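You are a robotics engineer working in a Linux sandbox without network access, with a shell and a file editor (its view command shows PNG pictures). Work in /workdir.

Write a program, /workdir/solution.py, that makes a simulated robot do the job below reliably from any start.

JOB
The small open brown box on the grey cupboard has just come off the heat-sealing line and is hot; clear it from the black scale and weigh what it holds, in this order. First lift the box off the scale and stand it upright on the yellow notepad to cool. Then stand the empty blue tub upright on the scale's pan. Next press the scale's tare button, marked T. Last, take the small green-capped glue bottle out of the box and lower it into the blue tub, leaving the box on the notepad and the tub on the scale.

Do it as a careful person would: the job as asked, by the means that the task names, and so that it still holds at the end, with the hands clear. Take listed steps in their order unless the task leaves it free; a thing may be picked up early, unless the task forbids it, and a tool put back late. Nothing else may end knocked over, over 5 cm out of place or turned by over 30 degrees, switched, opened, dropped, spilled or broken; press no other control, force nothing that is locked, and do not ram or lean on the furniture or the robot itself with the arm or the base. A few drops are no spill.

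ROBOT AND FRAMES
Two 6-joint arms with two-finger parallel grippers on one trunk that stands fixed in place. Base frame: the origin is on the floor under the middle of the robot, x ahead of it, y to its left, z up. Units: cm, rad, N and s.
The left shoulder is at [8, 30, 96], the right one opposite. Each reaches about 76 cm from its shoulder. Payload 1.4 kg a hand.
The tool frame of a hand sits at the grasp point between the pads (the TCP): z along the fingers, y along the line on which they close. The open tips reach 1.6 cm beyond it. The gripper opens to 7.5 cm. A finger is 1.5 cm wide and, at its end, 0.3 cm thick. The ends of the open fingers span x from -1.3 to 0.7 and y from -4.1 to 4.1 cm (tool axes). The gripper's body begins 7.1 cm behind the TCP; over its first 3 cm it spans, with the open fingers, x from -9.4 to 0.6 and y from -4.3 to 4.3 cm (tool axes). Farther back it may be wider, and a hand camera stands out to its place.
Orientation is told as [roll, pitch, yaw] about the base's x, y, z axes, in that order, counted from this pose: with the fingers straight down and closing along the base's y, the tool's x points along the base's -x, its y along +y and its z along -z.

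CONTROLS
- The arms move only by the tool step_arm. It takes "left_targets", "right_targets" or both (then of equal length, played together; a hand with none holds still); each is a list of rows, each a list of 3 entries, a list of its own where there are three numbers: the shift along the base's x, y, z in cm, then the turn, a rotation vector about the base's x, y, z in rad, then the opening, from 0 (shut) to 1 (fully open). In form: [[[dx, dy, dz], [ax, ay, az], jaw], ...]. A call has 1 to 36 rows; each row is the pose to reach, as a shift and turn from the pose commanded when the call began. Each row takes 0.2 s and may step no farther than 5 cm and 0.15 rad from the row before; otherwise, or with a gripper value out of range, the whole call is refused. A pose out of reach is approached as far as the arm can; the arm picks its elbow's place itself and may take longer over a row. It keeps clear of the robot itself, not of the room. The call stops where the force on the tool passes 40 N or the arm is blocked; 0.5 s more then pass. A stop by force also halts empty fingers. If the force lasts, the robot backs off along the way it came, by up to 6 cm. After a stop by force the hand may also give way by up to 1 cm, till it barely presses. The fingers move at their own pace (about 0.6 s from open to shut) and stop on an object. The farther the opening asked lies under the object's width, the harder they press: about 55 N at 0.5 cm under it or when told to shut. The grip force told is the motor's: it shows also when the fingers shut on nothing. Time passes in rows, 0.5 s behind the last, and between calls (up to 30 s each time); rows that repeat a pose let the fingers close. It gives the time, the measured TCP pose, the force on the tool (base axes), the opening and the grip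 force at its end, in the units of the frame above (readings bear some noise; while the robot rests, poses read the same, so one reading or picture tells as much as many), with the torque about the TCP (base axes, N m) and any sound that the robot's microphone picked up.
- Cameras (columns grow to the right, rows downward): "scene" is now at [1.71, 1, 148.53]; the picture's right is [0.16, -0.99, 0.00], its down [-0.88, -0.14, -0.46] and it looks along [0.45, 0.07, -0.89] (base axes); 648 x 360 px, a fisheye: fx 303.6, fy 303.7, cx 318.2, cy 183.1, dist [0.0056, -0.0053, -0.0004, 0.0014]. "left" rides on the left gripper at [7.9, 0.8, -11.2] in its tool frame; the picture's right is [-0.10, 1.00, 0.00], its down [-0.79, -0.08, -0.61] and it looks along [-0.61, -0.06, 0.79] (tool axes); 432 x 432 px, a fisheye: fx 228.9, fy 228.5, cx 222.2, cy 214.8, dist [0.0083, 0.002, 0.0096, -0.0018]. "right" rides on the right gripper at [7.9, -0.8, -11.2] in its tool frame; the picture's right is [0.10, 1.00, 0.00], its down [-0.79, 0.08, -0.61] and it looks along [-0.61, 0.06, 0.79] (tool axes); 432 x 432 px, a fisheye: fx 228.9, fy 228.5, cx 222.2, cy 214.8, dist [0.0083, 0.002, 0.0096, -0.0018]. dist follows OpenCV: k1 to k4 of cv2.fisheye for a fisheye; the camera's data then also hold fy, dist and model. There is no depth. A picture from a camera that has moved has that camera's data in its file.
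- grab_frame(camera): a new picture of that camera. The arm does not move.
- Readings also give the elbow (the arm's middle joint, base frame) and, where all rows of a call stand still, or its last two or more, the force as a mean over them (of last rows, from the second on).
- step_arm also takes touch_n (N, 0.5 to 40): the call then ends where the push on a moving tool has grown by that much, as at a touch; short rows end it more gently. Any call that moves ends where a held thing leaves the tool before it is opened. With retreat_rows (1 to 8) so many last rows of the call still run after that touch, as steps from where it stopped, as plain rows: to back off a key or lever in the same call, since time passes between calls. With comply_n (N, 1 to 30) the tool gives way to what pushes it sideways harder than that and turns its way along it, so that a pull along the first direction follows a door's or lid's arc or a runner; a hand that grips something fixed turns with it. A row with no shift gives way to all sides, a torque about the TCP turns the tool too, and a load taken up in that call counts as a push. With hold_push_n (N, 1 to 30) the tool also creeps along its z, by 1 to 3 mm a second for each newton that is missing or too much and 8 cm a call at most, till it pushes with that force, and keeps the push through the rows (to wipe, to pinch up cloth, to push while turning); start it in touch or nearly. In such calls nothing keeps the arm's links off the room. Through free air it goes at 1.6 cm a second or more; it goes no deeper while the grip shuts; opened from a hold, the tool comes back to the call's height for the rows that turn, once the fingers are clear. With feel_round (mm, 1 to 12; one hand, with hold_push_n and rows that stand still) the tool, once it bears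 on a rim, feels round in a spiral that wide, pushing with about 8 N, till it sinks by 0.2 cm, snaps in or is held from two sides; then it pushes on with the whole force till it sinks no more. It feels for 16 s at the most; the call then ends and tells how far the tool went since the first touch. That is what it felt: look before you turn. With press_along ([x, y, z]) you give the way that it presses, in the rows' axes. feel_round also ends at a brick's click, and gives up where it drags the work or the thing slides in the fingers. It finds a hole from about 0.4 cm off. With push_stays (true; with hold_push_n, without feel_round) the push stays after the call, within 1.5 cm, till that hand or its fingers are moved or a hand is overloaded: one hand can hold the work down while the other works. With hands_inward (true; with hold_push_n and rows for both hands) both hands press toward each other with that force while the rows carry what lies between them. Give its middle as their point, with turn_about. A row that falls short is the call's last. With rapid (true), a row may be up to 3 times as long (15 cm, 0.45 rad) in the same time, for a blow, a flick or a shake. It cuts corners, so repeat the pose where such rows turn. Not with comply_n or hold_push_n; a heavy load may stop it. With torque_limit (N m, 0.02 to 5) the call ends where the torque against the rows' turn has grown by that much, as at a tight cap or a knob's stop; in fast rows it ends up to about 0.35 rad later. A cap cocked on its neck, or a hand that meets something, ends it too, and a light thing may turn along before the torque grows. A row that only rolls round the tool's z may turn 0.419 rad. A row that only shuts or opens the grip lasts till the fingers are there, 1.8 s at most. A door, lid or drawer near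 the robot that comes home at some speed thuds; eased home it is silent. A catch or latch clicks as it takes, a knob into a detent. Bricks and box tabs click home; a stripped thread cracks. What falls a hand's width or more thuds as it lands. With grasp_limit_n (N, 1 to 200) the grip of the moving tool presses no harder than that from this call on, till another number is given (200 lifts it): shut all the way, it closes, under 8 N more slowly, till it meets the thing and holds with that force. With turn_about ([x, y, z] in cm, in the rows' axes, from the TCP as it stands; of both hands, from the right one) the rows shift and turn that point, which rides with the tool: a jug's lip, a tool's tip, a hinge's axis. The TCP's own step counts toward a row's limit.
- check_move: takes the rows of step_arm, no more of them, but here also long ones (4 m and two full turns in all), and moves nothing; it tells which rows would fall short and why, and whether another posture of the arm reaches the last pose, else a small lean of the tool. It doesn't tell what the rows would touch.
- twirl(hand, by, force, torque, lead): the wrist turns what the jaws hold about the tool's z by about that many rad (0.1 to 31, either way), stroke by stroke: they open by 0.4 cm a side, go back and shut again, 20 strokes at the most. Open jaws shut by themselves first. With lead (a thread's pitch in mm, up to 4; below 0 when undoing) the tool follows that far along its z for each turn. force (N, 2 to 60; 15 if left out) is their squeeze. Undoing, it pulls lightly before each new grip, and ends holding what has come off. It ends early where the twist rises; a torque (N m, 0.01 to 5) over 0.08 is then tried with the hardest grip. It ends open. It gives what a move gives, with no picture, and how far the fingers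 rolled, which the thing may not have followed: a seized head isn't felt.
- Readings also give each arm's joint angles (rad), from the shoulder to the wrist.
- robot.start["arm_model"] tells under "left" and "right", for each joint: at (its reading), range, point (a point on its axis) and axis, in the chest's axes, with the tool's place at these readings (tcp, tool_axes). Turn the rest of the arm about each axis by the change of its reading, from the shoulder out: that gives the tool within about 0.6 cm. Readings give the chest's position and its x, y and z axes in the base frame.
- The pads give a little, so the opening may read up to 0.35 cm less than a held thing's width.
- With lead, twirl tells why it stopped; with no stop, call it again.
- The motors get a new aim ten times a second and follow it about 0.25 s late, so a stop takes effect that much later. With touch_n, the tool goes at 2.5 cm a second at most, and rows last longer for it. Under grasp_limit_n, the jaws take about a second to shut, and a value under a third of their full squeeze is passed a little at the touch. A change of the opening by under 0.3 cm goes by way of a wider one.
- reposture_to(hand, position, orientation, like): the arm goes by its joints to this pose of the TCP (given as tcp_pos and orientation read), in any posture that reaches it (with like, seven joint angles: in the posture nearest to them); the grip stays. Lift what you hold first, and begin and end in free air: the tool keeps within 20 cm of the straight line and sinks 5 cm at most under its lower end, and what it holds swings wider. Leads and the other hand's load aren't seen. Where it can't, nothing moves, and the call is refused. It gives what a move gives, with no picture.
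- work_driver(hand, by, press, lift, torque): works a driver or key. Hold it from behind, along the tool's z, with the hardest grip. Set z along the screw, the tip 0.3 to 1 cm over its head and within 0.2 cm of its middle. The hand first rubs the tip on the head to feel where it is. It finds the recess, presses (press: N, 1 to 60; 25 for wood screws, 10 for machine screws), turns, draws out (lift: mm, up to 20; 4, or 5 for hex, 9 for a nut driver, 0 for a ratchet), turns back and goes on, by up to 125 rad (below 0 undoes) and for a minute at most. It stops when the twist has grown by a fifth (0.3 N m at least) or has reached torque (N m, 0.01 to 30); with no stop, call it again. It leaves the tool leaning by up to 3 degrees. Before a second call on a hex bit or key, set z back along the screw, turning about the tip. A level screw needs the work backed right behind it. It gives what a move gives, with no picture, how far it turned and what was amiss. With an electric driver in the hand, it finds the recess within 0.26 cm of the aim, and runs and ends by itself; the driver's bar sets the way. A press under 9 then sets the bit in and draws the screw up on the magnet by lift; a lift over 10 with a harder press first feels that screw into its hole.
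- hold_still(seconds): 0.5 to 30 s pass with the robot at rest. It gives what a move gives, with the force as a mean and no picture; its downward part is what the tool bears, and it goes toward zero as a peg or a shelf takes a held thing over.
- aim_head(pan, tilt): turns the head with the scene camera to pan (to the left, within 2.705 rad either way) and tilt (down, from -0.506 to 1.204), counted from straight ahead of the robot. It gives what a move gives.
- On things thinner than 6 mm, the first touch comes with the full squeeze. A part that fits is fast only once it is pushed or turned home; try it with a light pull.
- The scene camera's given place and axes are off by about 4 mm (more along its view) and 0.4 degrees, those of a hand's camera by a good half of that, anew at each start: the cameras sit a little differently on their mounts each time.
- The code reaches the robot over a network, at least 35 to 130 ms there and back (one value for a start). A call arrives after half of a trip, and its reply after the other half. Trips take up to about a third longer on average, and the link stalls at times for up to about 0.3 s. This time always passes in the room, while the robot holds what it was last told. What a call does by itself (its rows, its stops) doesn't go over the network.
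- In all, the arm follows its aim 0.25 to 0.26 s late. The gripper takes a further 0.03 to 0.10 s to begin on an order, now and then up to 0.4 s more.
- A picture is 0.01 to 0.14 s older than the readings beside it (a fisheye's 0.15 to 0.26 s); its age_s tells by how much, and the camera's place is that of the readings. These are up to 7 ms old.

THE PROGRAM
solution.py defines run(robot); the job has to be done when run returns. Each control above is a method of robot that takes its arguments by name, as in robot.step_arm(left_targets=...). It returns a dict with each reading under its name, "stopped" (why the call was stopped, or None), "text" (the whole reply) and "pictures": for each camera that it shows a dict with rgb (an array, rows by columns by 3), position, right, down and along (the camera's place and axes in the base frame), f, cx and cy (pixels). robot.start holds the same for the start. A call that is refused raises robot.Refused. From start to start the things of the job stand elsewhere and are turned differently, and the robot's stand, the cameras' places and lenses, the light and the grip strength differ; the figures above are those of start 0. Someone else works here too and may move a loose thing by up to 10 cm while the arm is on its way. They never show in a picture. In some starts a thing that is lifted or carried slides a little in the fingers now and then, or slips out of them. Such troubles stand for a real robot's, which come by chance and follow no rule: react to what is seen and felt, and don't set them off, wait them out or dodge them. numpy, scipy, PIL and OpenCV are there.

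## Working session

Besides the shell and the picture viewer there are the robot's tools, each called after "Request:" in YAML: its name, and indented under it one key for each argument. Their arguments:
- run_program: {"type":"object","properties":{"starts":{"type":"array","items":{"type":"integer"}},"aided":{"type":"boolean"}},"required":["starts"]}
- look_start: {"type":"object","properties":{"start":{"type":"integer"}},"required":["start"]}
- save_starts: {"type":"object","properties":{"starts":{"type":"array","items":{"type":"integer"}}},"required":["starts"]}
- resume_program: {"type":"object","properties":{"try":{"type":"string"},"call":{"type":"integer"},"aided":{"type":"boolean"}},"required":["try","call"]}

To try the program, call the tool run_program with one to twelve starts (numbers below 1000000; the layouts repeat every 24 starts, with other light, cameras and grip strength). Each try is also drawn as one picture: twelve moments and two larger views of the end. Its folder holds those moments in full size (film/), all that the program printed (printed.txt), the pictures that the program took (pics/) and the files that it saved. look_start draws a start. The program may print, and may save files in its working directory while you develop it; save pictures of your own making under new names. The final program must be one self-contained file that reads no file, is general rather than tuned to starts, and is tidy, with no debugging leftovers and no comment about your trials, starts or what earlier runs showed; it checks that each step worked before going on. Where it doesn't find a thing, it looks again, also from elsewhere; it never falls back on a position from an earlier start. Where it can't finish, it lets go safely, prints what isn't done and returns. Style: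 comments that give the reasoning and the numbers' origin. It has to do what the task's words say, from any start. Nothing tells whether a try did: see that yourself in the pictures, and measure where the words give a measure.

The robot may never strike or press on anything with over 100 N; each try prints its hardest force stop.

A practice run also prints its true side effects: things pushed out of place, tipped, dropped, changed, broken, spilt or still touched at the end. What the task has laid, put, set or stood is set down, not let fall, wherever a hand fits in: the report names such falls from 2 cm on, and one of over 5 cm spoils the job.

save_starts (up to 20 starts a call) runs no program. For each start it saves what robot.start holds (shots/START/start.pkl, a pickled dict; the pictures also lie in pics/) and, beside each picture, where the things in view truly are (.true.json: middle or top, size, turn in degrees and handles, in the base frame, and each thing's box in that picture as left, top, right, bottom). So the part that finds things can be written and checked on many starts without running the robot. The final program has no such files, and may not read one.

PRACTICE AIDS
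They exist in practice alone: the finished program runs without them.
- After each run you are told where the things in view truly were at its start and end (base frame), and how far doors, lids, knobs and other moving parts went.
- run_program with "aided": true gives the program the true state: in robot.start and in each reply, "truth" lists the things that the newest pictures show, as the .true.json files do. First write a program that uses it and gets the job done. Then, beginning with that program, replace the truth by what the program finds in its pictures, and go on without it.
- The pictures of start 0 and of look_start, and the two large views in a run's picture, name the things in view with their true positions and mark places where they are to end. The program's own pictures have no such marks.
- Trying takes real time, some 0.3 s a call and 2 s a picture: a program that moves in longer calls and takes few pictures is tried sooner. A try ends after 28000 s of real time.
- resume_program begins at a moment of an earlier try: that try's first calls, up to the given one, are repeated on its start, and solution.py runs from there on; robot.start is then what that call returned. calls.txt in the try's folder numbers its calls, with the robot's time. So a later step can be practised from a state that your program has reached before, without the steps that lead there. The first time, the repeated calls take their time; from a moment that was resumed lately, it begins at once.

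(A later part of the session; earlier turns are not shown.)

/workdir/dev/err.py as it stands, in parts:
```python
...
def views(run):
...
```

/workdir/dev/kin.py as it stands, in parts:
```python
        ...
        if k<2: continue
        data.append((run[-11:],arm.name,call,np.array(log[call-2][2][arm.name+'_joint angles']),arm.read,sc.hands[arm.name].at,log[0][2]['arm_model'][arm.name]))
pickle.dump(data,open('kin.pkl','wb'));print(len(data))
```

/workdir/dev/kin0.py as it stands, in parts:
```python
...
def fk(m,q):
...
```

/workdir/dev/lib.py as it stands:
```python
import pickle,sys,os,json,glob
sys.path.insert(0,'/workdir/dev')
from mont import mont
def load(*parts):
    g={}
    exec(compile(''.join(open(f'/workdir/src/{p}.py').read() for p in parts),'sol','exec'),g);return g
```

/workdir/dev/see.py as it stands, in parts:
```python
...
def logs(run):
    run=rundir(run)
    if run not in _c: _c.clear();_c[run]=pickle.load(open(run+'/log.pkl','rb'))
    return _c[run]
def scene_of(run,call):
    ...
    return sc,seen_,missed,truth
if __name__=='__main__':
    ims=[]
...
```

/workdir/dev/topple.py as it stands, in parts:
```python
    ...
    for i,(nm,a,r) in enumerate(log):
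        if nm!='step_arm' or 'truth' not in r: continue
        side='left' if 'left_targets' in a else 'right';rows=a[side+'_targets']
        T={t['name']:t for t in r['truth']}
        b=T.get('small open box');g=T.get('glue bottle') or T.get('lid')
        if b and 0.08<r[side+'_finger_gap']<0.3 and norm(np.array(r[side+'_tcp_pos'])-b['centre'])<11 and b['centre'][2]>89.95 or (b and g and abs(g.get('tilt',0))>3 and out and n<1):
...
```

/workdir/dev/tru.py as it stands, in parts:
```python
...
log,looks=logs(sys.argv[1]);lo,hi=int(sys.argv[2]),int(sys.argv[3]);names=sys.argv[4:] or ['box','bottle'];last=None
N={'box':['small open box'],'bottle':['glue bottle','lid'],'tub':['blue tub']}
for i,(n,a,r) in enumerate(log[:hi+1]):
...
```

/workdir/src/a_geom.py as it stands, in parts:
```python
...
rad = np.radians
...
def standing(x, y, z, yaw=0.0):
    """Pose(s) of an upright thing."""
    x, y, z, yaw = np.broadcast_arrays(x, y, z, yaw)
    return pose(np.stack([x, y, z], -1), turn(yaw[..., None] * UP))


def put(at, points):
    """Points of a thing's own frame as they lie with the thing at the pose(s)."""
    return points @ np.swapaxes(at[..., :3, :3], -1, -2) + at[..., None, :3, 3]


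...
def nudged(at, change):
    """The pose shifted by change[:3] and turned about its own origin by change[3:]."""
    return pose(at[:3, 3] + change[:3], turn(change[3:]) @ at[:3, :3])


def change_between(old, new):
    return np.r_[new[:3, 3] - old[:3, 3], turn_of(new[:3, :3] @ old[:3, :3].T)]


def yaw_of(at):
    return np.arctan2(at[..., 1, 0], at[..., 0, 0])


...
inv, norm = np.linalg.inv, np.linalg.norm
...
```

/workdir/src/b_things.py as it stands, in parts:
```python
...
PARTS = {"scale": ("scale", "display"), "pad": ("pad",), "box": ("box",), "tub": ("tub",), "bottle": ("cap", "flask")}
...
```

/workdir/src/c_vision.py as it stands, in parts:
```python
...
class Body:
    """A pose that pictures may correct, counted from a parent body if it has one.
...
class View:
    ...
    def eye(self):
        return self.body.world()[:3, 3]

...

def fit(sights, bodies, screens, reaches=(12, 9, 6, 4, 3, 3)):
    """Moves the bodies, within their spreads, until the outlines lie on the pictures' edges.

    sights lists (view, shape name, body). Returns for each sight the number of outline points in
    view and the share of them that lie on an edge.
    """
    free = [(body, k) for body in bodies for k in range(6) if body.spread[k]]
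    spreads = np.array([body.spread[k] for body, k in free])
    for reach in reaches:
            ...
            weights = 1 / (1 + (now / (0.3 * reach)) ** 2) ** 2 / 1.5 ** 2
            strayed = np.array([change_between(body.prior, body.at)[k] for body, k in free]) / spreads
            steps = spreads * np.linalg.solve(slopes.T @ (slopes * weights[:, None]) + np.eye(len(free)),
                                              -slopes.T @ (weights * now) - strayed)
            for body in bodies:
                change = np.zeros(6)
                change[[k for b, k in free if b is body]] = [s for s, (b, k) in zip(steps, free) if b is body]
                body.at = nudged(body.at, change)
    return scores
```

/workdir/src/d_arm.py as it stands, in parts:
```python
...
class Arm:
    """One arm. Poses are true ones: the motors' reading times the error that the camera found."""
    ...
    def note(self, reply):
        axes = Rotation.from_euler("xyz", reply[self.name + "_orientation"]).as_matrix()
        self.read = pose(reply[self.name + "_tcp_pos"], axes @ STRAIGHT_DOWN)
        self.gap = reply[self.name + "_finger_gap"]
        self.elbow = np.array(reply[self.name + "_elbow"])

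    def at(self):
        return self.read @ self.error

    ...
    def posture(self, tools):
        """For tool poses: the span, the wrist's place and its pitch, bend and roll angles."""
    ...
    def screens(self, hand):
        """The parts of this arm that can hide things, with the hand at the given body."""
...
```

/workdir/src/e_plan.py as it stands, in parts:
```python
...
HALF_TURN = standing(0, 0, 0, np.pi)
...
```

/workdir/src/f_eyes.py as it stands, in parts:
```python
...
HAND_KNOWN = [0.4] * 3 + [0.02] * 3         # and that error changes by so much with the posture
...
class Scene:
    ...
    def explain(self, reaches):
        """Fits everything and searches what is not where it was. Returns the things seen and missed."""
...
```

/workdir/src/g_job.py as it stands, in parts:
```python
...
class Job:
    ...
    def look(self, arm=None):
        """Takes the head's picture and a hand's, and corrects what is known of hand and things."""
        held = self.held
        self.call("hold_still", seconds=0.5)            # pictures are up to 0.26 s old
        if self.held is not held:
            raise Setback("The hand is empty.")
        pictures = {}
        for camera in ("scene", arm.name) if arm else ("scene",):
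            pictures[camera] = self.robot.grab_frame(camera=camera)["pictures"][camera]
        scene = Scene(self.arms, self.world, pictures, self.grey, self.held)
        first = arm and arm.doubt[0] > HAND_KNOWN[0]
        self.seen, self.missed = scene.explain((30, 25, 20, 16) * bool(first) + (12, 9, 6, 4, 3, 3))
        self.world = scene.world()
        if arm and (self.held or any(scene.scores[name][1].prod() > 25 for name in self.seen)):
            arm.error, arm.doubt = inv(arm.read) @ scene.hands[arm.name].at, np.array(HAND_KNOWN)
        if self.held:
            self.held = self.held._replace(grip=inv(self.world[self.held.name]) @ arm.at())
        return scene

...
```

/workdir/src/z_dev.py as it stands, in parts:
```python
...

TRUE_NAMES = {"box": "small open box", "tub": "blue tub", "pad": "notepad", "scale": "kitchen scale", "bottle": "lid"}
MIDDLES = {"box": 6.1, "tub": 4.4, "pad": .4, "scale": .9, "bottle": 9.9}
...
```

```bash
cd /workdir/dev; export OMP_NUM_THREADS=1; cat > slides.py <<'E'
from see import *
# slides.py RUNNO : jumps of the held thing's true middle in the tool frame, and rotation lag when holding
N={'box':'small open box','tub':'blue tub','bottle':'lid'}
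for d in sorted(sum([glob.glob('/workdir/runs/%s_start*'%r) for r in sys.argv[1:]],[])):
    log,looks=pickle.load(open(d+'/log.pkl','rb'));arms={s:Arm(s) for s in('left','right')};out=[];last=None;cur=None
    for i,(nm,a,r) in enumerate(log):
        if nm!='step_arm' or 'truth' not in r: continue
        side='left' if 'left_targets' in a else 'right';rows=a[side+'_targets'];arm=arms[side];arm.note(r)
        T={t['name']:t for t in r['truth']}
        if rows[-1][2]>0 or arm.gap<.08: 
            if cur: out.append('%s@%d-%d net%.1f%s'%(cur[0],cur[1],i,norm(last-cur[2]),cur[3]))
            cur=None;continue
        name=cur[0] if cur else 'bottle' if arm.gap>1.5 else min(('box','tub'),key=lambda n:norm(T[N[n]]['centre']-arm.read[:3,3]) if N[n] in T else 99)
        if N[name] not in T: continue
        p=put(inv(arm.read),np.array([T[N[name]]['centre']]))[0]
        if not cur: cur=[name,i,p,'']
        elif norm(p-last)>.55+.03*norm(rows[-1][0]): cur[3]+=' !%d%s'%(i,(p-last).round(1))
        last=p
    print(os.path.basename(d)[9:],' | '.join(out))
E
python3 slides.py 012 013
```

```text
1 box@44-71 net1.3 | tub@102-128 net0.6 | bottle@200-219 net1.1
10 box@48-71 net0.2 | box@105-130 net0.4 | tub@162-186 net0.7 | bottle@255-276 net0.2
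13 box@45-70 net0.6 | tub@99-128 net0.8 | bottle@200-222 net0.5
15 box@44-72 net0.4 | tub@106-133 net0.8 | bottle@276-296 net0.3
18 box@45-68 net0.2 | box@104-134 net0.3 | tub@180-207 net0.1 | bottle@294-313 net0.3 | bottle@345-371 net0.1
2 box@44-69 net0.7 | tub@99-126 net0.4 | bottle@194-210 net0.3 | bottle@243-272 net0.1
23 box@49-71 net0.4 | box@105-128 net1.8 !112[-0.5  0.2  1.4] | tub@158-182 net0.1 | bottle@251-267 net0.9 | bottle@302-327 net0.3
3 box@45-66 net0.4 | box@97-121 net0.1 | tub@154-181 net0.4 | bottle@250-273 net0.1 | bottle@303-333 net0.2
4 box@44-73 net0.8 | tub@104-126 net0.7
5 box@48-71 net0.6
6 box@43-66 net0.8 | tub@95-117 net0.7 | bottle@187-210 net0.6
9 box@46-68 net0.3 | tub@99-124 net0.7 | bottle@191-208 net0.2 | bottle@241-270 net0.9 !247[-3.9 -0.1 -2.3] !248[4.  0.3 2.2] !264[0.7 0.  0.1]
103 box@44-71 net0.5 | tub@101-126 net0.2 | bottle@192-210 net0.6 | bottle@241-269 net0.2
104 box@44-67 net0.7 !52[0.9 0.3 0.2] | tub@101-124 net0.2 !107[-3.4  1.  -0.7] !108[ 3.1 -1.   0.4] | bottle@184-209 net0.4 | bottle@242-267 net0.3
106 box@44-70 net0.5 | box@102-127 net0.2
107 box@44-69 net0.6 !51[-2.7 -0.5 -0.8] !52[3.7 0.7 0.8] !56[-0.7 -0.3 -0. ] | box@98-121 net0.4
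108 box@46-72 net1.8 !53[ 0.5  0.6 -0.7] !54[ 0.4 -0.3 -1.2]
110 box@44-69 net0.3 | tub@102-127 net0.2 | bottle@186-215 net0.5
112 box@44-73 net0.6 | tub@109-136 net0.3 | bottle@201-222 net0.4
113 box@47-71 net0.8 !54[5.6 1.8 0.3] !55[-8.4 -1.5 -0.5] !59[3.  0.5 0.3] | box@102-125 net0.1 | tub@157-182 net0.5 | bottle@248-265 net0.2 | bottle@298-325 net0.2
115 box@44-73 net1.4 | tub@106-134 net0.7 !112[ 0.4 -0.1  0.7] | bottle@192-222 net0.4
116 box@44-73 net1.4 | tub@116-143 net0.4 | bottle@209-225 net0.4 | bottle@257-288 net0.7
117 box@44-69 net0.4 | tub@99-124 net0.1 | bottle@188-205 net0.4 | bottle@238-266 net0.4
118 box@44-69 net0.6 | tub@114-141 net0.4 !120[ 1.3 -0.4 -0. ] | bottle@206-228 net0.8
```

```bash
cd /workdir/dev; export OMP_NUM_THREADS=1; cat > win.py <<'E'
from see import *
# win.py RUN side lo hi
log,looks=logs(sys.argv[1]);side=sys.argv[2];lo,hi=int(sys.argv[3]),int(sys.argv[4]);name={'box':'small open box','tub':'blue tub','bottle':'lid'}[sys.argv[5]]
arm=Arm(side);arm.note(log[0][2]);cmd=arm.read.copy()
for i,(n,a,r) in enumerate(log):
    if n=='grab_frame':continue
    arm.note(r);mv=side+'_targets' in a
    if mv: t=a[side+'_targets'][-1];cmd=nudged(cmd,np.r_[t[0],t[1]])
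    c=change_between(cmd,arm.read);T={t['name']:t for t in r.get('truth',[])}.get(name)
    if lo<=i<=hi: print(i,'%.1f'%r['t'],'n%d'%len(a[side+'_targets']) if mv else n[:4],np.round(t[0],1) if mv else '','tcp',arm.read[:3,3].round(1),'off',c[:3].round(1),np.degrees(c[3:]).round(1),'q',np.delete(r[side+'_joint angles'],2).round(2),T and (T['centre'],T.get('tilt',0)),r['stopped'] or '')
E
python3 win.py 107 left 49 56 box; python3 win.py 113 left 51 60 box;python3 win.py 104 left 105 110 tub; python3 win.py 9 left 245 250 bottle; python3 win.py 108 left 47 56 box
```

```text
50 67.8 n4 [0. 0. 3.] tcp [64.2 19.2 98.7] off [-0.3 -0.  -1.8] [ 0.5  2.  -0. ] q [0.22 0.56 1.4  0.15 1.76 0.13] ([64.3, 15.1, 94.3], 5) 
51 72.0 n18 [  3.9 -19.1  -2.1] tcp [68.3  0.5 97.7] off [-0.2  0.4 -0.6] [ 1.   1.4 -0.2] q [0.51 1.14 0.44 0.51 1.92 0.22] ([68.6, -4.1, 96.2], 1) 
52 73.3 n3 [-0.1 -0.4 -2.2] tcp [68.1  0.  95.5] off [-0.2  0.3 -0.7] [ 1.   1.3 -0.2] q [0.52 1.09 0.62 0.37 1.92 0.22] ([67.5, -3.9, 90.3], 3) 
53 74.4 hold  tcp [68.1  0.1 95.4] off [-0.2  0.3 -0.8] [ 1.1  1.4 -0.2] q [0.52 1.09 0.62 0.37 1.92 0.22] ([67.7, -4.1, 90.8], 2) 
56 76.4 n4 [ 0.3  0.1 -0.8] tcp [68.4  0.  95.3] off [-0.2  0.2 -0.2] [ 0.4  0.9 -0.2] q [0.52 1.08 0.66 0.32 1.92 0.22] ([68.1, -4.3, 90.7], 1) 
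53 71.0 n3 [ 0.  -0.   1.5] tcp [63.1 17.7 99.7] off [-0.4  0.1 -1.7] [0.6 2.  0. ] q [ 0.26  0.48  1.57 -0.04  1.78  0.13] ([64.5, 13.9, 93.3], 4) 
54 76.0 n22 [  3.  -24.9  -1.1] tcp [ 66.3  -6.7 101.9] off [-0.2  0.5  1.5] [-0.9 -1.4  0.1] q [0.62 1.14 0.38 0.4  1.95 0.2 ] ([66.2, -9.3, 90.3], 5) 
55 77.5 n5 [-0.2 -0.4 -4.3] tcp [66.1 -7.1 92.9] off [-0.2  0.5 -3.2] [ 2.4  3.2 -0.2] q [0.63 1.18 0.6  0.26 1.96 0.21] ([67.8, -10.9, 89.1], 1) 
56 78.6 hold  tcp [66.7 -7.5 95.6] off [ 0.4  0.1 -0.5] [-0.  -0.1  0.1] q [0.63 1.15 0.59 0.21 1.96 0.21] ([67.8, -10.9, 89.0], 1) 
59 80.6 n5 [-0.3 -0.1  1.4] tcp [66.  -7.4 96.8] off [ 0.   0.4 -0.7] [0.6 0.8 0. ] q [0.64 1.13 0.58 0.28 1.96 0.21] ([67.1, -10.8, 90.2], 2) 
60 81.6 n2 [ 0.2 -0.2  0. ] tcp [66.1 -7.6 97. ] off [-0.1  0.4 -0.5] [ 0.6  0.9 -0.1] q [0.64 1.16 0.5  0.32 1.96 0.21] ([67.1, -10.9, 90.4], 2) 
107 145.2 n4 [0. 0. 3.] tcp [71.2 34.1 93.4] off [-0.6  0.  -1.5] [-0.7  3.1  0.4] q [-0.23  1.25  0.34  0.7   0.74 -0.51] ([73.5, 37.6, 93.8], 1) 
108 150.8 n25 [ -4.6 -23.4   2.3] tcp [66.8 10.9 96.6] off [-0.4  0.2 -0.7] [ 0.2  1.3 -0.7] q [0.38 0.73 1.28 0.   1.89 0.12] ([65.4, 14.1, 94.2], 3) 
109 152.1 n4 [-0.2 -0.2 -3.3] tcp [66.7 10.6 93.8] off [-0.3  0.2 -0.1] [ 0.1  1.4 -0.5] q [ 0.39  0.76  1.34 -0.08  1.9   0.13] ([65.3, 13.9, 91.5], 3) 
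110 153.2 hold  tcp [66.7 10.6 93.8] off [-0.3  0.2 -0.1] [ 0.1  1.4 -0.5] q [ 0.39  0.76  1.34 -0.08  1.9   0.13] ([65.3, 13.9, 91.5], 3) 
247 328.0 n12 [ 0.  0. 12.] tcp [ 64.6   3.2 104.3] off [-0.3  0.1 -2.3] [ 1.1  2.3 -0. ] q [0.45 1.   0.37 0.8  1.65 0.06] ([63.7, 2.8, 110.3], 2) 
248 331.6 n15 [ 0.7 15.7 -0.4] tcp [ 65.2  18.7 104.2] off [-0.3 -0.1 -2. ] [0.4 2.7 0.2] q [ 0.17  0.61  1.07  0.44  1.5  -0.03] ([64.0, 18.7, 105.7], 3) 
249 332.9 n3 [ 0.   0.2 -1.3] tcp [ 65.4  18.8 104. ] off [-0.1 -0.2 -1. ] [0.1 1.4 0.2] q [ 0.17  0.6   1.12  0.39  1.5  -0.03] ([64.2, 18.8, 105.5], 1) 
250 334.0 hold  tcp [ 65.4  18.8 104. ] off [-0.1 -0.1 -0.9] [0.1 1.5 0.1] q [ 0.17  0.6   1.12  0.39  1.5  -0.03] ([64.2, 18.8, 105.5], 1) 
47 63.1 n7 [-0.  0.  2.] tcp [62.1 12.6 97.5] off [-0.1 -0.1 -1.1] [0.5 0.7 0.1] q [ 0.38  0.51  1.65 -0.21  1.91  0.13] ([64.7, 17.3, 90.0], 1) 
48 64.9 n6 [ 0.1 -0.1  1.7] tcp [61.9 12.7 98.5] off [-0.3  0.1 -1.9] [1.  2.3 0.2] q [ 0.38  0.5   1.61 -0.13  1.91  0.13] ([64.3, 17.4, 90.9], 3) 
49 66.0 hold  tcp [61.9 12.7 98.5] off [-0.3  0.1 -1.9] [1.  2.1 0.1] q [ 0.38  0.5   1.61 -0.13  1.91  0.13] ([64.4, 17.4, 90.9], 3) 
52 67.9 n4 [0. 0. 3.] tcp [ 62.   12.6 101.5] off [-0.2 -0.  -1.9] [ 0.7  1.9 -0.1] q [0.39 0.49 1.47 0.05 1.91 0.13] ([64.3, 17.4, 94.1], 4) 
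53 72.7 n21 [ -2.5 -12.9  -0.8] tcp [ 59.5   0.1 102.2] off [-0.3  0.4 -0.4] [0.4 0.9 0.8] q [ 0.48  0.55  1.4   0.02  1.46 -0.04] ([63.7, 3.6, 94.5], 4) 
54 77.5 n21 [ -2.5 -12.9  -0.8] tcp [ 57.3 -12.8 101.7] off [-0.   0.4 -0. ] [0.2 0.6 0.9] q [ 0.57  0.92  0.8   0.28  1.01 -0.23] ([62.1, -11.4, 94.1], 6) 
55 78.9 n4 [-0.2 -0.4 -2.8] tcp [ 57.1 -13.2  97.7] off [-0.   0.3 -1.2] [0.9 1.7 0.6] q [ 0.58  0.93  0.9   0.18  1.01 -0.23] ([61.7, -11.8, 90.0], 7) 
56 80.0 hold  tcp [ 57.1 -13.2  97.7] off [-0.   0.3 -1.2] [1.  1.7 0.5] q [ 0.58  0.93  0.9   0.18  1.01 -0.23] ([61.7, -11.8, 90.0], 7) 
```

```bash
cd /workdir/dev; export OMP_NUM_THREADS=1; cat > spans.py <<'E'
from see import *
N=['small open box','blue tub','lid']
rows_=[]
for d in sorted(sum([glob.glob('/workdir/runs/%s_start*'%r) for r in sys.argv[1:]],[])):
    log,looks=pickle.load(open(d+'/log.pkl','rb'));arms={s:Arm(s) for s in('left','right')};cmd={}
    for s,a in arms.items(): a.note(log[0][2]);cmd[s]=a.read.copy()
    t0=0
    for i,(nm,a,r) in enumerate(log):
        if nm=='step_arm':
            side='left' if 'left_targets' in a else 'right';rows=a[side+'_targets'];arm=arms[side];arm.note(r)
            path=np.array([nudged(cmd[side],np.r_[t[0],t[1]]) for t in rows]);s0=arm.posture(cmd[side])[0];cmd[side]=path[-1]
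            sp=arm.posture(path)[0];c=change_between(cmd[side],arm.read)
            extra=r['t']-t0-.2*len(rows)-.5
            if sp.max()>50.9 and norm(rows[-1][0])>.9: rows_.append((sp.max(),'%s:%d n%d d%.1f span %.2f>%.2f max %.2f read %.2f q3 %.2f offz %.1f extra %.1f'%(os.path.basename(d)[9:],i,len(rows),norm(rows[-1][0]),s0,sp[-1],sp.max(),arm.posture(arm.read)[0],r[side+'_joint angles'][3],c[2],extra)))
        t0=r.get('t',t0)
for s,t in sorted(rows_,reverse=True)[:50]: print(t)
print(len(rows_))
E
python3 spans.py 012 013; python3 - <<'E'
import pickle
d=pickle.load(open('/workdir/shots/0/start.pkl','rb'));m=d['arm_model']['left']
print(m)
E
```

```text
23:309 n22 d24.7 span 47.58>51.95 max 51.95 read 51.50 q3 0.38 offz -0.6 extra -0.0
113:54 n22 d25.1 span 40.95>51.94 max 51.94 read 51.51 q3 0.38 offz 1.5 extra 0.1
9:247 n12 d12.0 span 46.24>51.90 max 51.90 read 51.52 q3 0.37 offz -2.3 extra 0.9
117:52 n20 d9.8 span 45.41>51.87 max 51.87 read 51.57 q3 0.34 offz -0.1 extra 0.0
9:248 n15 d15.8 span 51.90>47.40 max 51.83 read 47.18 q3 1.07 offz -2.0 extra 0.1
113:55 n5 d4.3 span 51.94>50.79 max 51.82 read 50.80 q3 0.60 offz -3.2 extra 0.0
117:53 n4 d2.8 span 51.87>51.21 max 51.77 read 51.19 q3 0.50 offz -1.2 extra 0.1
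23:310 n6 d5.5 span 51.95>48.80 max 51.73 read 48.42 q3 0.95 offz -1.3 extra 0.1
3:160 n4 d3.0 span 50.25>51.70 max 51.70 read 51.57 q3 0.31 offz -0.6 extra 0.5
3:161 n21 d23.4 span 51.70>46.56 max 51.62 read 46.30 q3 1.16 offz -0.9 extra 0.1
104:107 n4 d3.0 span 49.93>51.60 max 51.60 read 51.58 q3 0.34 offz -1.5 extra 0.5
118:120 n3 d1.5 span 50.70>51.58 max 51.58 read 51.42 q3 0.42 offz -1.1 extra 0.7
118:121 n35 d40.6 span 51.58>43.61 max 51.54 read 43.41 q3 1.38 offz -2.2 extra 0.1
3:250 n6 d5.0 span 48.19>51.53 max 51.53 read 51.40 q3 0.43 offz 0.2 extra 0.6
104:108 n25 d24.0 span 51.60>45.10 max 51.51 read 44.82 q3 1.28 offz -0.7 extra 0.1
3:251 n15 d15.7 span 51.53>49.77 max 51.50 read 49.73 q3 0.78 offz 0.3 extra 0.1
110:104 n6 d1.9 span 50.64>51.45 max 51.45 read 51.45 q3 0.40 offz -0.2 extra 0.2
15:276 n4 d3.0 span 48.91>51.39 max 51.39 read 50.99 q3 0.56 offz 0.0 extra 0.7
113:249 n14 d14.5 span 50.97>51.39 max 51.39 read 51.45 q3 0.41 offz 0.2 extra 0.1
110:108 n26 d29.4 span 51.45>47.60 max 51.38 read 47.42 q3 1.05 offz -0.6 extra 0.9
104:51 n22 d24.4 span 43.42>51.36 max 51.36 read 51.38 q3 0.44 offz 0.5 extra 0.0
15:277 n26 d29.8 span 51.39>48.40 max 51.36 read 48.35 q3 0.96 offz -0.1 extra 0.0
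117:63 n5 d1.3 span 51.37>50.99 max 51.34 read 51.01 q3 0.55 offz -1.6 extra 0.4
107:51 n18 d19.6 span 43.43>51.33 max 51.33 read 51.36 q3 0.44 offz -0.6 extra 0.1
117:58 n4 d1.0 span 51.07>51.27 max 51.27 read 51.21 q3 0.50 offz -2.1 extra 0.1
113:250 n11 d11.7 span 51.39>45.76 max 51.26 read 45.83 q3 1.20 offz -0.8 extra 0.1
10:111 n3 d1.5 span 50.57>51.25 max 51.25 read 51.15 q3 0.51 offz -0.0 extra 0.4
2:277 n2 d1.5 span 50.29>51.23 max 51.23 read 51.21 q3 0.49 offz 1.1 extra 0.4
2:16 n19 d52.9 span 32.92>51.22 max 51.22 read 51.01 q3 0.54 offz 0.4 extra 0.3
10:112 n22 d24.1 span 51.25>44.59 max 51.20 read 44.55 q3 1.30 offz -1.7 extra 0.1
104:52 n4 d3.2 span 51.36>50.31 max 51.19 read 50.20 q3 0.71 offz -0.9 extra 0.1
107:52 n3 d2.2 span 51.33>50.74 max 51.17 read 50.70 q3 0.62 offz -0.7 extra 0.2
9:275 n3 d1.2 span 50.95>51.16 max 51.16 read 51.17 q3 0.50 offz -1.1 extra 0.2
104:192 n4 d3.0 span 48.60>51.15 max 51.15 read 51.02 q3 0.54 offz 0.1 extra 0.9
104:193 n18 d10.2 span 51.15>48.08 max 51.12 read 48.09 q3 0.98 offz -0.8 extra 0.1
113:76 n2 d1.5 span 50.11>51.11 max 51.11 read 51.17 q3 0.51 offz 1.4 extra 0.2
103:107 n4 d3.0 span 49.42>51.09 max 51.09 read 50.79 q3 0.60 offz -0.8 extra 0.7
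18:351 n12 d12.0 span 45.38>51.06 max 51.06 read 51.04 q3 0.54 offz 0.4 extra 0.9
9:191 n4 d3.0 span 48.87>51.06 max 51.06 read 50.86 q3 0.58 offz 0.1 extra 1.2
103:108 n25 d28.3 span 51.09>48.07 max 51.04 read 47.90 q3 1.00 offz -0.4 extra 0.1
2:52 n19 d14.4 span 44.18>51.04 max 51.04 read 50.98 q3 0.56 offz -0.1 extra 0.1
118:206 n4 d3.0 span 48.54>51.04 max 51.04 read 50.71 q3 0.61 offz -0.0 extra 1.1
9:192 n19 d8.8 span 51.06>48.26 max 51.03 read 48.20 q3 0.97 offz -1.0 extra 0.1
117:105 n6 d5.0 span 48.62>51.01 max 51.01 read 50.87 q3 0.58 offz -0.2 extra 0.5
118:207 n27 d30.7 span 51.04>48.75 max 51.01 read 48.63 q3 0.93 offz 0.1 extra 0.1
113:59 n5 d1.4 span 50.79>51.01 max 51.01 read 50.90 q3 0.58 offz -0.7 extra 0.5
18:352 n16 d16.9 span 51.06>46.93 max 51.00 read 46.87 q3 1.11 offz -1.2 extra 0.1
113:248 n4 d3.0 span 48.46>50.97 max 50.97 read 50.79 q3 0.60 offz 0.0 extra 1.0
116:52 n19 d11.5 span 45.53>50.97 max 50.97 read 50.98 q3 0.56 offz -0.2 extra -0.0
117:106 n27 d21.8 span 51.01>40.54 max 50.96 read 40.55 q3 1.58 offz -2.1 extra 0.1
54
{'at': [0.00506, 0.46408, 0.0, 1.62647, 1.0465, 1.57778, -0.00367], 'range': [[-2.58309, 3.01942], [-1.53589, 2.05949], [0.0, 0.0], [0.03491, 3.05433], [-1.53589, 1.53589], [0.03491, 3.10669], [-2.05949, 2.05949]], 'point': [[6.0, 30.0, -4.09], [8.0, 29.99, 0.0], [8.0, 29.99, 0.0], [19.82, 29.93, 23.61], [44.06, 29.81, 16.65], [48.05, 29.79, 9.27], [44.11, 29.83, 5.72]], 'axis': [[0.0, 0.0, -1.0], [0.005, 1.0, 0.0], [0.0, 0.0, 0.0], [0.005, 1.0, 0.0], [0.005, 1.0, 0.0], [1.0, -0.005, 0.0047], [-0.0047, -0.007, 1.0]], 'slides': [False, False, False, False, False, False, False], 'tcp': [39.77, 29.96, -7.4], 'tool_axes': [[-1.0, 0.0088, -0.0046], [0.0087, 0.9999, 0.007], [0.0047, 0.007, -1.0]]}
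```

```bash
cd /workdir/dev; export OMP_NUM_THREADS=1; nproc; free -g | head -2; cat > hands.py <<'E'
"""true hand poses at all looks (things fixed at the truth)"""
from see import *
import see, multiprocessing as mp
src=open('/workdir/src/c_vision.py').read();src=src[src.index('def fit('):].replace('    return scores','    return scores, (slopes.T @ (slopes * weights[:, None]) + np.eye(len(free))), spreads')
exec(src.replace('def fit(','def fit2('))
TN={"box":("small open box",6.1,0),"tub":("blue tub",4.4,0),"pad":("notepad",.4,90),"scale":("kitchen scale",.9,90)}
def one(d):
    log,looks=logs(d);out=[];T={};qs={'left':[],'right':[]};dirs={s:np.zeros(6) for s in qs};lk=dict(looks);order=[c for c,_ in looks]
    for i,(nm,a,r) in enumerate(log):
        T.update({t['name']:t for t in r.get('truth',[])})
        for s in qs:
            if s+'_joint angles' in r:
                q=np.delete(r[s+'_joint angles'],2)
                if qs[s]: dirs[s]=np.clip(dirs[s]+(q-qs[s][-1])/.01,-1,1)
                qs[s].append(q)
        if i in lk and len(lk[i][2])>1:
            sc,arms,cams,_=scene_of(d,i);side=cams[1];arm=arms[side=='right'];held=lk[i][4]
            first=arm.doubt[0]>HAND_KNOWN[0]
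            sc.explain((30,25,20,16)*bool(first)+(12,9,6,4,3,3))
            hand=sc.hands[side];hand.prior=hand.at;hand.spread=np.array([3]*3+[.1]*3);free=[hand];sights=[]
            for n,(tn,h,dy) in TN.items():
                if n in sc.carried or tn not in T or T[tn].get('tilt',0): continue
                t=T[tn];c=t['centre'];z=c[2]-h;z=[82,82.8,83.8][np.argmin(abs(np.array([82,82.8,83.8])-z))]
                b=Body(standing(c[0],c[1],z,rad(t['yaw']+dy)),[.04,.04,0,0,0,.005])
                if n=='scale' and np.cos(yaw_of(b.at))<0: b=Body(b.at@HALF_TURN,b.spread)
                sc.bodies[n]=b;free.append(b);sights+=[(sc.views[1],p,b) for p in PARTS[n]]
            s,H,sp=fit2(sights,free,sc.screens(),(20,16,12,9,6,4,3,3));s=np.array(s)
            C=(inv(H)*np.outer(sp,sp))[:6,:6];n=s[:,0].sum();good=s[:,0]@s[:,1]/max(n,1)
            out.append(dict(call=i,side=side,q=qs[side][-1],dirs=dirs[side].copy(),read=arm.read,true=hand.at,cov=C,n=n,good=good,held=held and held[1],prior=arm.at(),mount=arm.mount))
    return d,log[0][2]['arm_model'],out
if __name__=='__main__':
    ds=sorted(sum([glob.glob('/workdir/runs/%s_start*'%r) for r in sys.argv[1:]],[]))
    with mp.Pool() as p: res=p.map(one,ds,1)
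    pickle.dump(res,open('hands.pkl','wb'));print(sum(len(r[2]) for r in res))
E
time python3 hands.py 012 013; cat kin0.py
```

```text
1
               total        used        free      shared  buff/cache   available
Mem:               3           0           2           0           1           3
742
import numpy as np,pickle
from scipy.spatial.transform import Rotation as Rot
def fk(m,q):
    R=np.eye(3);t=np.zeros(3);pts=[];axs=[]
    for a,p,q0,qi in zip(m['axis'],m['point'],m['at'],q):
        a=np.array(a);p=np.array(p)
        pts.append(R@p+t);axs.append(R@a)
        if np.linalg.norm(a)<.5: continue
        Ri=Rot.from_rotvec(a/np.linalg.norm(a)*(qi-q0)).as_matrix()
        t=t+R@(p-Ri@p);R=R@Ri
    return R@np.array(m['tcp'])+t,R@np.array(m['tool_axes']).T,pts,axs
if __name__=='__main__':
  np.set_printoptions(precision=3,suppress=True)
  for s in (0,1,9):
    d=pickle.load(open(f'shots/{s}/start.pkl','rb'))
    for h in ('left','right'):
        m=d['arm_model'][h]
        p,R,pts,axs=fk(m,[0,0,0,np.pi/2,np.pi/2,np.pi/2,0])
        print(s,h,p,R.T.ravel());print(np.array(pts).ravel());
real	4m42.547s
user	8m53.792s
sys	0m2.239s
```

```bash
cd /workdir/dev; export OMP_NUM_THREADS=1; cat > jo2.py <<'E'
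from see import *
from kin0 import fk
res=pickle.load(open('hands.pkl','rb'))
def jac(m,q):
    p,R,pts,axs=fk(m,np.insert(q,2,0));J=[np.r_[np.cross(a,p-c),a] for k,(c,a) in enumerate(zip(pts,axs)) if k!=2];return np.array(J).T
D=[]
for d,model,out in res:
    for side in('left','right'):
        o=[x for x in out if x['side']==side and x['good']>.85 and x['n']>40]
        for x in o: x['J']=jac(model[side],x['q']);x['e']=change_between(x['read'],x['true'])
        if len(o)>3: D.append((d,side,o))
print(len(D),sum(len(o) for _,_,o in D))
def tool(x): R=x['read'][:3,:3];return np.kron(np.eye(2),R)
def design(x,mode):
    cols=[];pri=[]
    if 'j' in mode: cols.append(x['J']);pri+=[.04]*6
    if 't' in mode: cols.append(tool(x));pri+=[.2]*3+[.01]*3
    if 'T' in mode: cols.append(tool(x));pri+=[1.5]*3+[.08]*3
    if 'b' in mode: cols.append(x['J']*x['dirs']);pri+=[.005]*6
    if 'g' in mode: cols.append(x['J']*(x['J'][2]/50));pri+=[.01]*6
    return np.hstack(cols),np.array(pri)
N=np.diag([.12]*3+[.005]*3)**2
if __name__=='__main__':
  for mode in('T','j','jt','jtb','jtg'):
    r=[];X=[]
    for d,side,o in D:
        A=[design(x,mode)[0] for x in o];pri=design(o[0],mode)[1];W=[inv(x['cov']+N) for x in o]
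        H=np.diag(pri**-2.)+sum(a.T@w@a for a,w in zip(A,W));s=np.linalg.solve(H,sum(a.T@w@x['e'] for a,w,x in zip(A,W,o)));X.append(s)
        r+=[x['e']-a@s for a,x in zip(A,o) if np.sqrt(np.diag(x['cov']))[:3].max()<.2]
    r=np.array(r);X=np.array(X);print(mode,len(r),'rms',r[:,:3].std(0),np.degrees(r[:,3:]).std(0))
    if 'j' in mode: print('   offs mean',np.degrees(X[:,:6].mean(0)),'std',np.degrees(X[:,:6].std(0)))
    if mode in('jt',): print('   tool mean',X[:,6:9].mean(0),np.degrees(X[:,9:12].mean(0)),'std',X[:,6:9].std(0),np.degrees(X[:,9:12].std(0)))
    if mode[-1] in 'bg': print('   extra mean',np.degrees(X[:,-6:].mean(0)),'std',np.degrees(X[:,-6:].std(0)))
E
python3 jo2.py
```

```text
44 612
T 495 rms [0.18 0.24 0.22] [0.74 0.52 0.38]
j 495 rms [0.2  0.25 0.22] [0.28 0.38 0.38]
   offs mean [-0.04 -0.01  0.08  0.55  0.15 -0.05] std [0.61 2.12 2.98 3.12 1.4  1.95]
jt 495 rms [0.15 0.21 0.16] [0.26 0.32 0.36]
   offs mean [-0.02  0.45 -0.74  1.13  0.22 -0.02] std [0.5  1.43 1.79 2.56 1.24 1.83]
   tool mean [ 0.06 -0.01 -0.13] [-0.31 -0.31  0.  ] std [0.24 0.23 0.34] [0.38 0.44 0.2 ]
jtb 495 rms [0.13 0.18 0.15] [0.24 0.33 0.32]
   offs mean [-0.01  0.33 -0.55  1.09  0.14 -0.05] std [0.49 1.48 1.81 2.56 1.25 1.83]
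   extra mean [-0.13 -0.04  0.04 -0.01 -0.02  0.  ] std [0.1  0.09 0.07 0.08 0.15 0.1 ]
jtg 495 rms [0.14 0.21 0.14] [0.24 0.32 0.35]
   offs mean [-0.   -0.31 -0.31  0.91  0.25 -0.02] std [0.51 1.94 2.15 2.66 1.21 1.83]
   extra mean [ 0.   -0.47  0.08 -0.07 -0.08  0.  ] std [0.   0.42 0.46 0.19 0.2  0.02]
```

```bash
cd /workdir/dev; export OMP_NUM_THREADS=1; cat > jo3.py <<'E'
from jo2 import *
def report(n,r):
    r=np.array(r);p=norm(r[:,:3],axis=1);a=np.degrees(norm(r[:,3:],axis=1));t=np.degrees(norm(r[:,3:5],axis=1))
    print(n,len(r),'pos',np.percentile(p,[50,90,97,100]),'rot',np.percentile(a,[50,90,97,100]),'tilt',np.percentile(t,[50,90,97,100]))
ok=lambda x:np.sqrt(np.diag(x['cov']))[:3].max()<.25
for mode in ('last','ls','ls+last','ls+half'):
    r=[]
    for d,side,o in D:
        H=np.diag(np.radians([.7,2.5,3,3,1.6,2])**-2.);g=np.zeros(6);last=None
        for x in o:
            if not ok(x): continue
            s=np.linalg.solve(H,g)
            if last is not None:
                res_=inv(tool(last))@(last['e']-last['J']@s*(mode!='last'))
                p=x['J']@s*(mode!='last')+tool(x)@res_*{'ls':0,'ls+half':.5}.get(mode,1)
                if norm(x['q']-last['q'])>.4: r.append(x['e']-p)
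            W=np.diag([.35]*3+[.009]*3)**2;W=inv(W);H+=x['J'].T@W@x['J'];g+=x['J'].T@W@x['e'];last=x
    report(mode,r)
report('logged prior',[change_between(x['prior'],x['true']) for d,s,o in D for x in o[1:] if ok(x)])
report('first',[o[0]['e'] for d,s,o in D])
E
python3 jo3.py
```

```text
44 612
last 197 pos [0.4  0.84 1.1  1.47] rot [0.93 2.55 3.46 5.28] tilt [0.68 2.48 3.42 5.28]
ls 197 pos [0.38 0.83 1.23 1.71] rot [0.64 1.11 1.5  2.28] tilt [0.46 0.92 1.27 1.91]
ls+last 197 pos [0.38 0.87 1.16 1.75] rot [0.67 1.43 1.84 2.29] tilt [0.5  1.02 1.41 1.98]
ls+half 197 pos [0.36 0.78 1.15 1.73] rot [0.61 1.24 1.48 2.28] tilt [0.47 0.93 1.26 1.92]
logged prior 477 pos [0.87 1.67 2.1  2.42] rot [0.66 1.58 2.84 5.17] tilt [0.36 1.33 2.68 5.15]
first 44 pos [0.85 1.48 1.59 1.63] rot [2.88 4.87 5.62 6.7 ] tilt [2.39 4.26 5.24 6.55]
```

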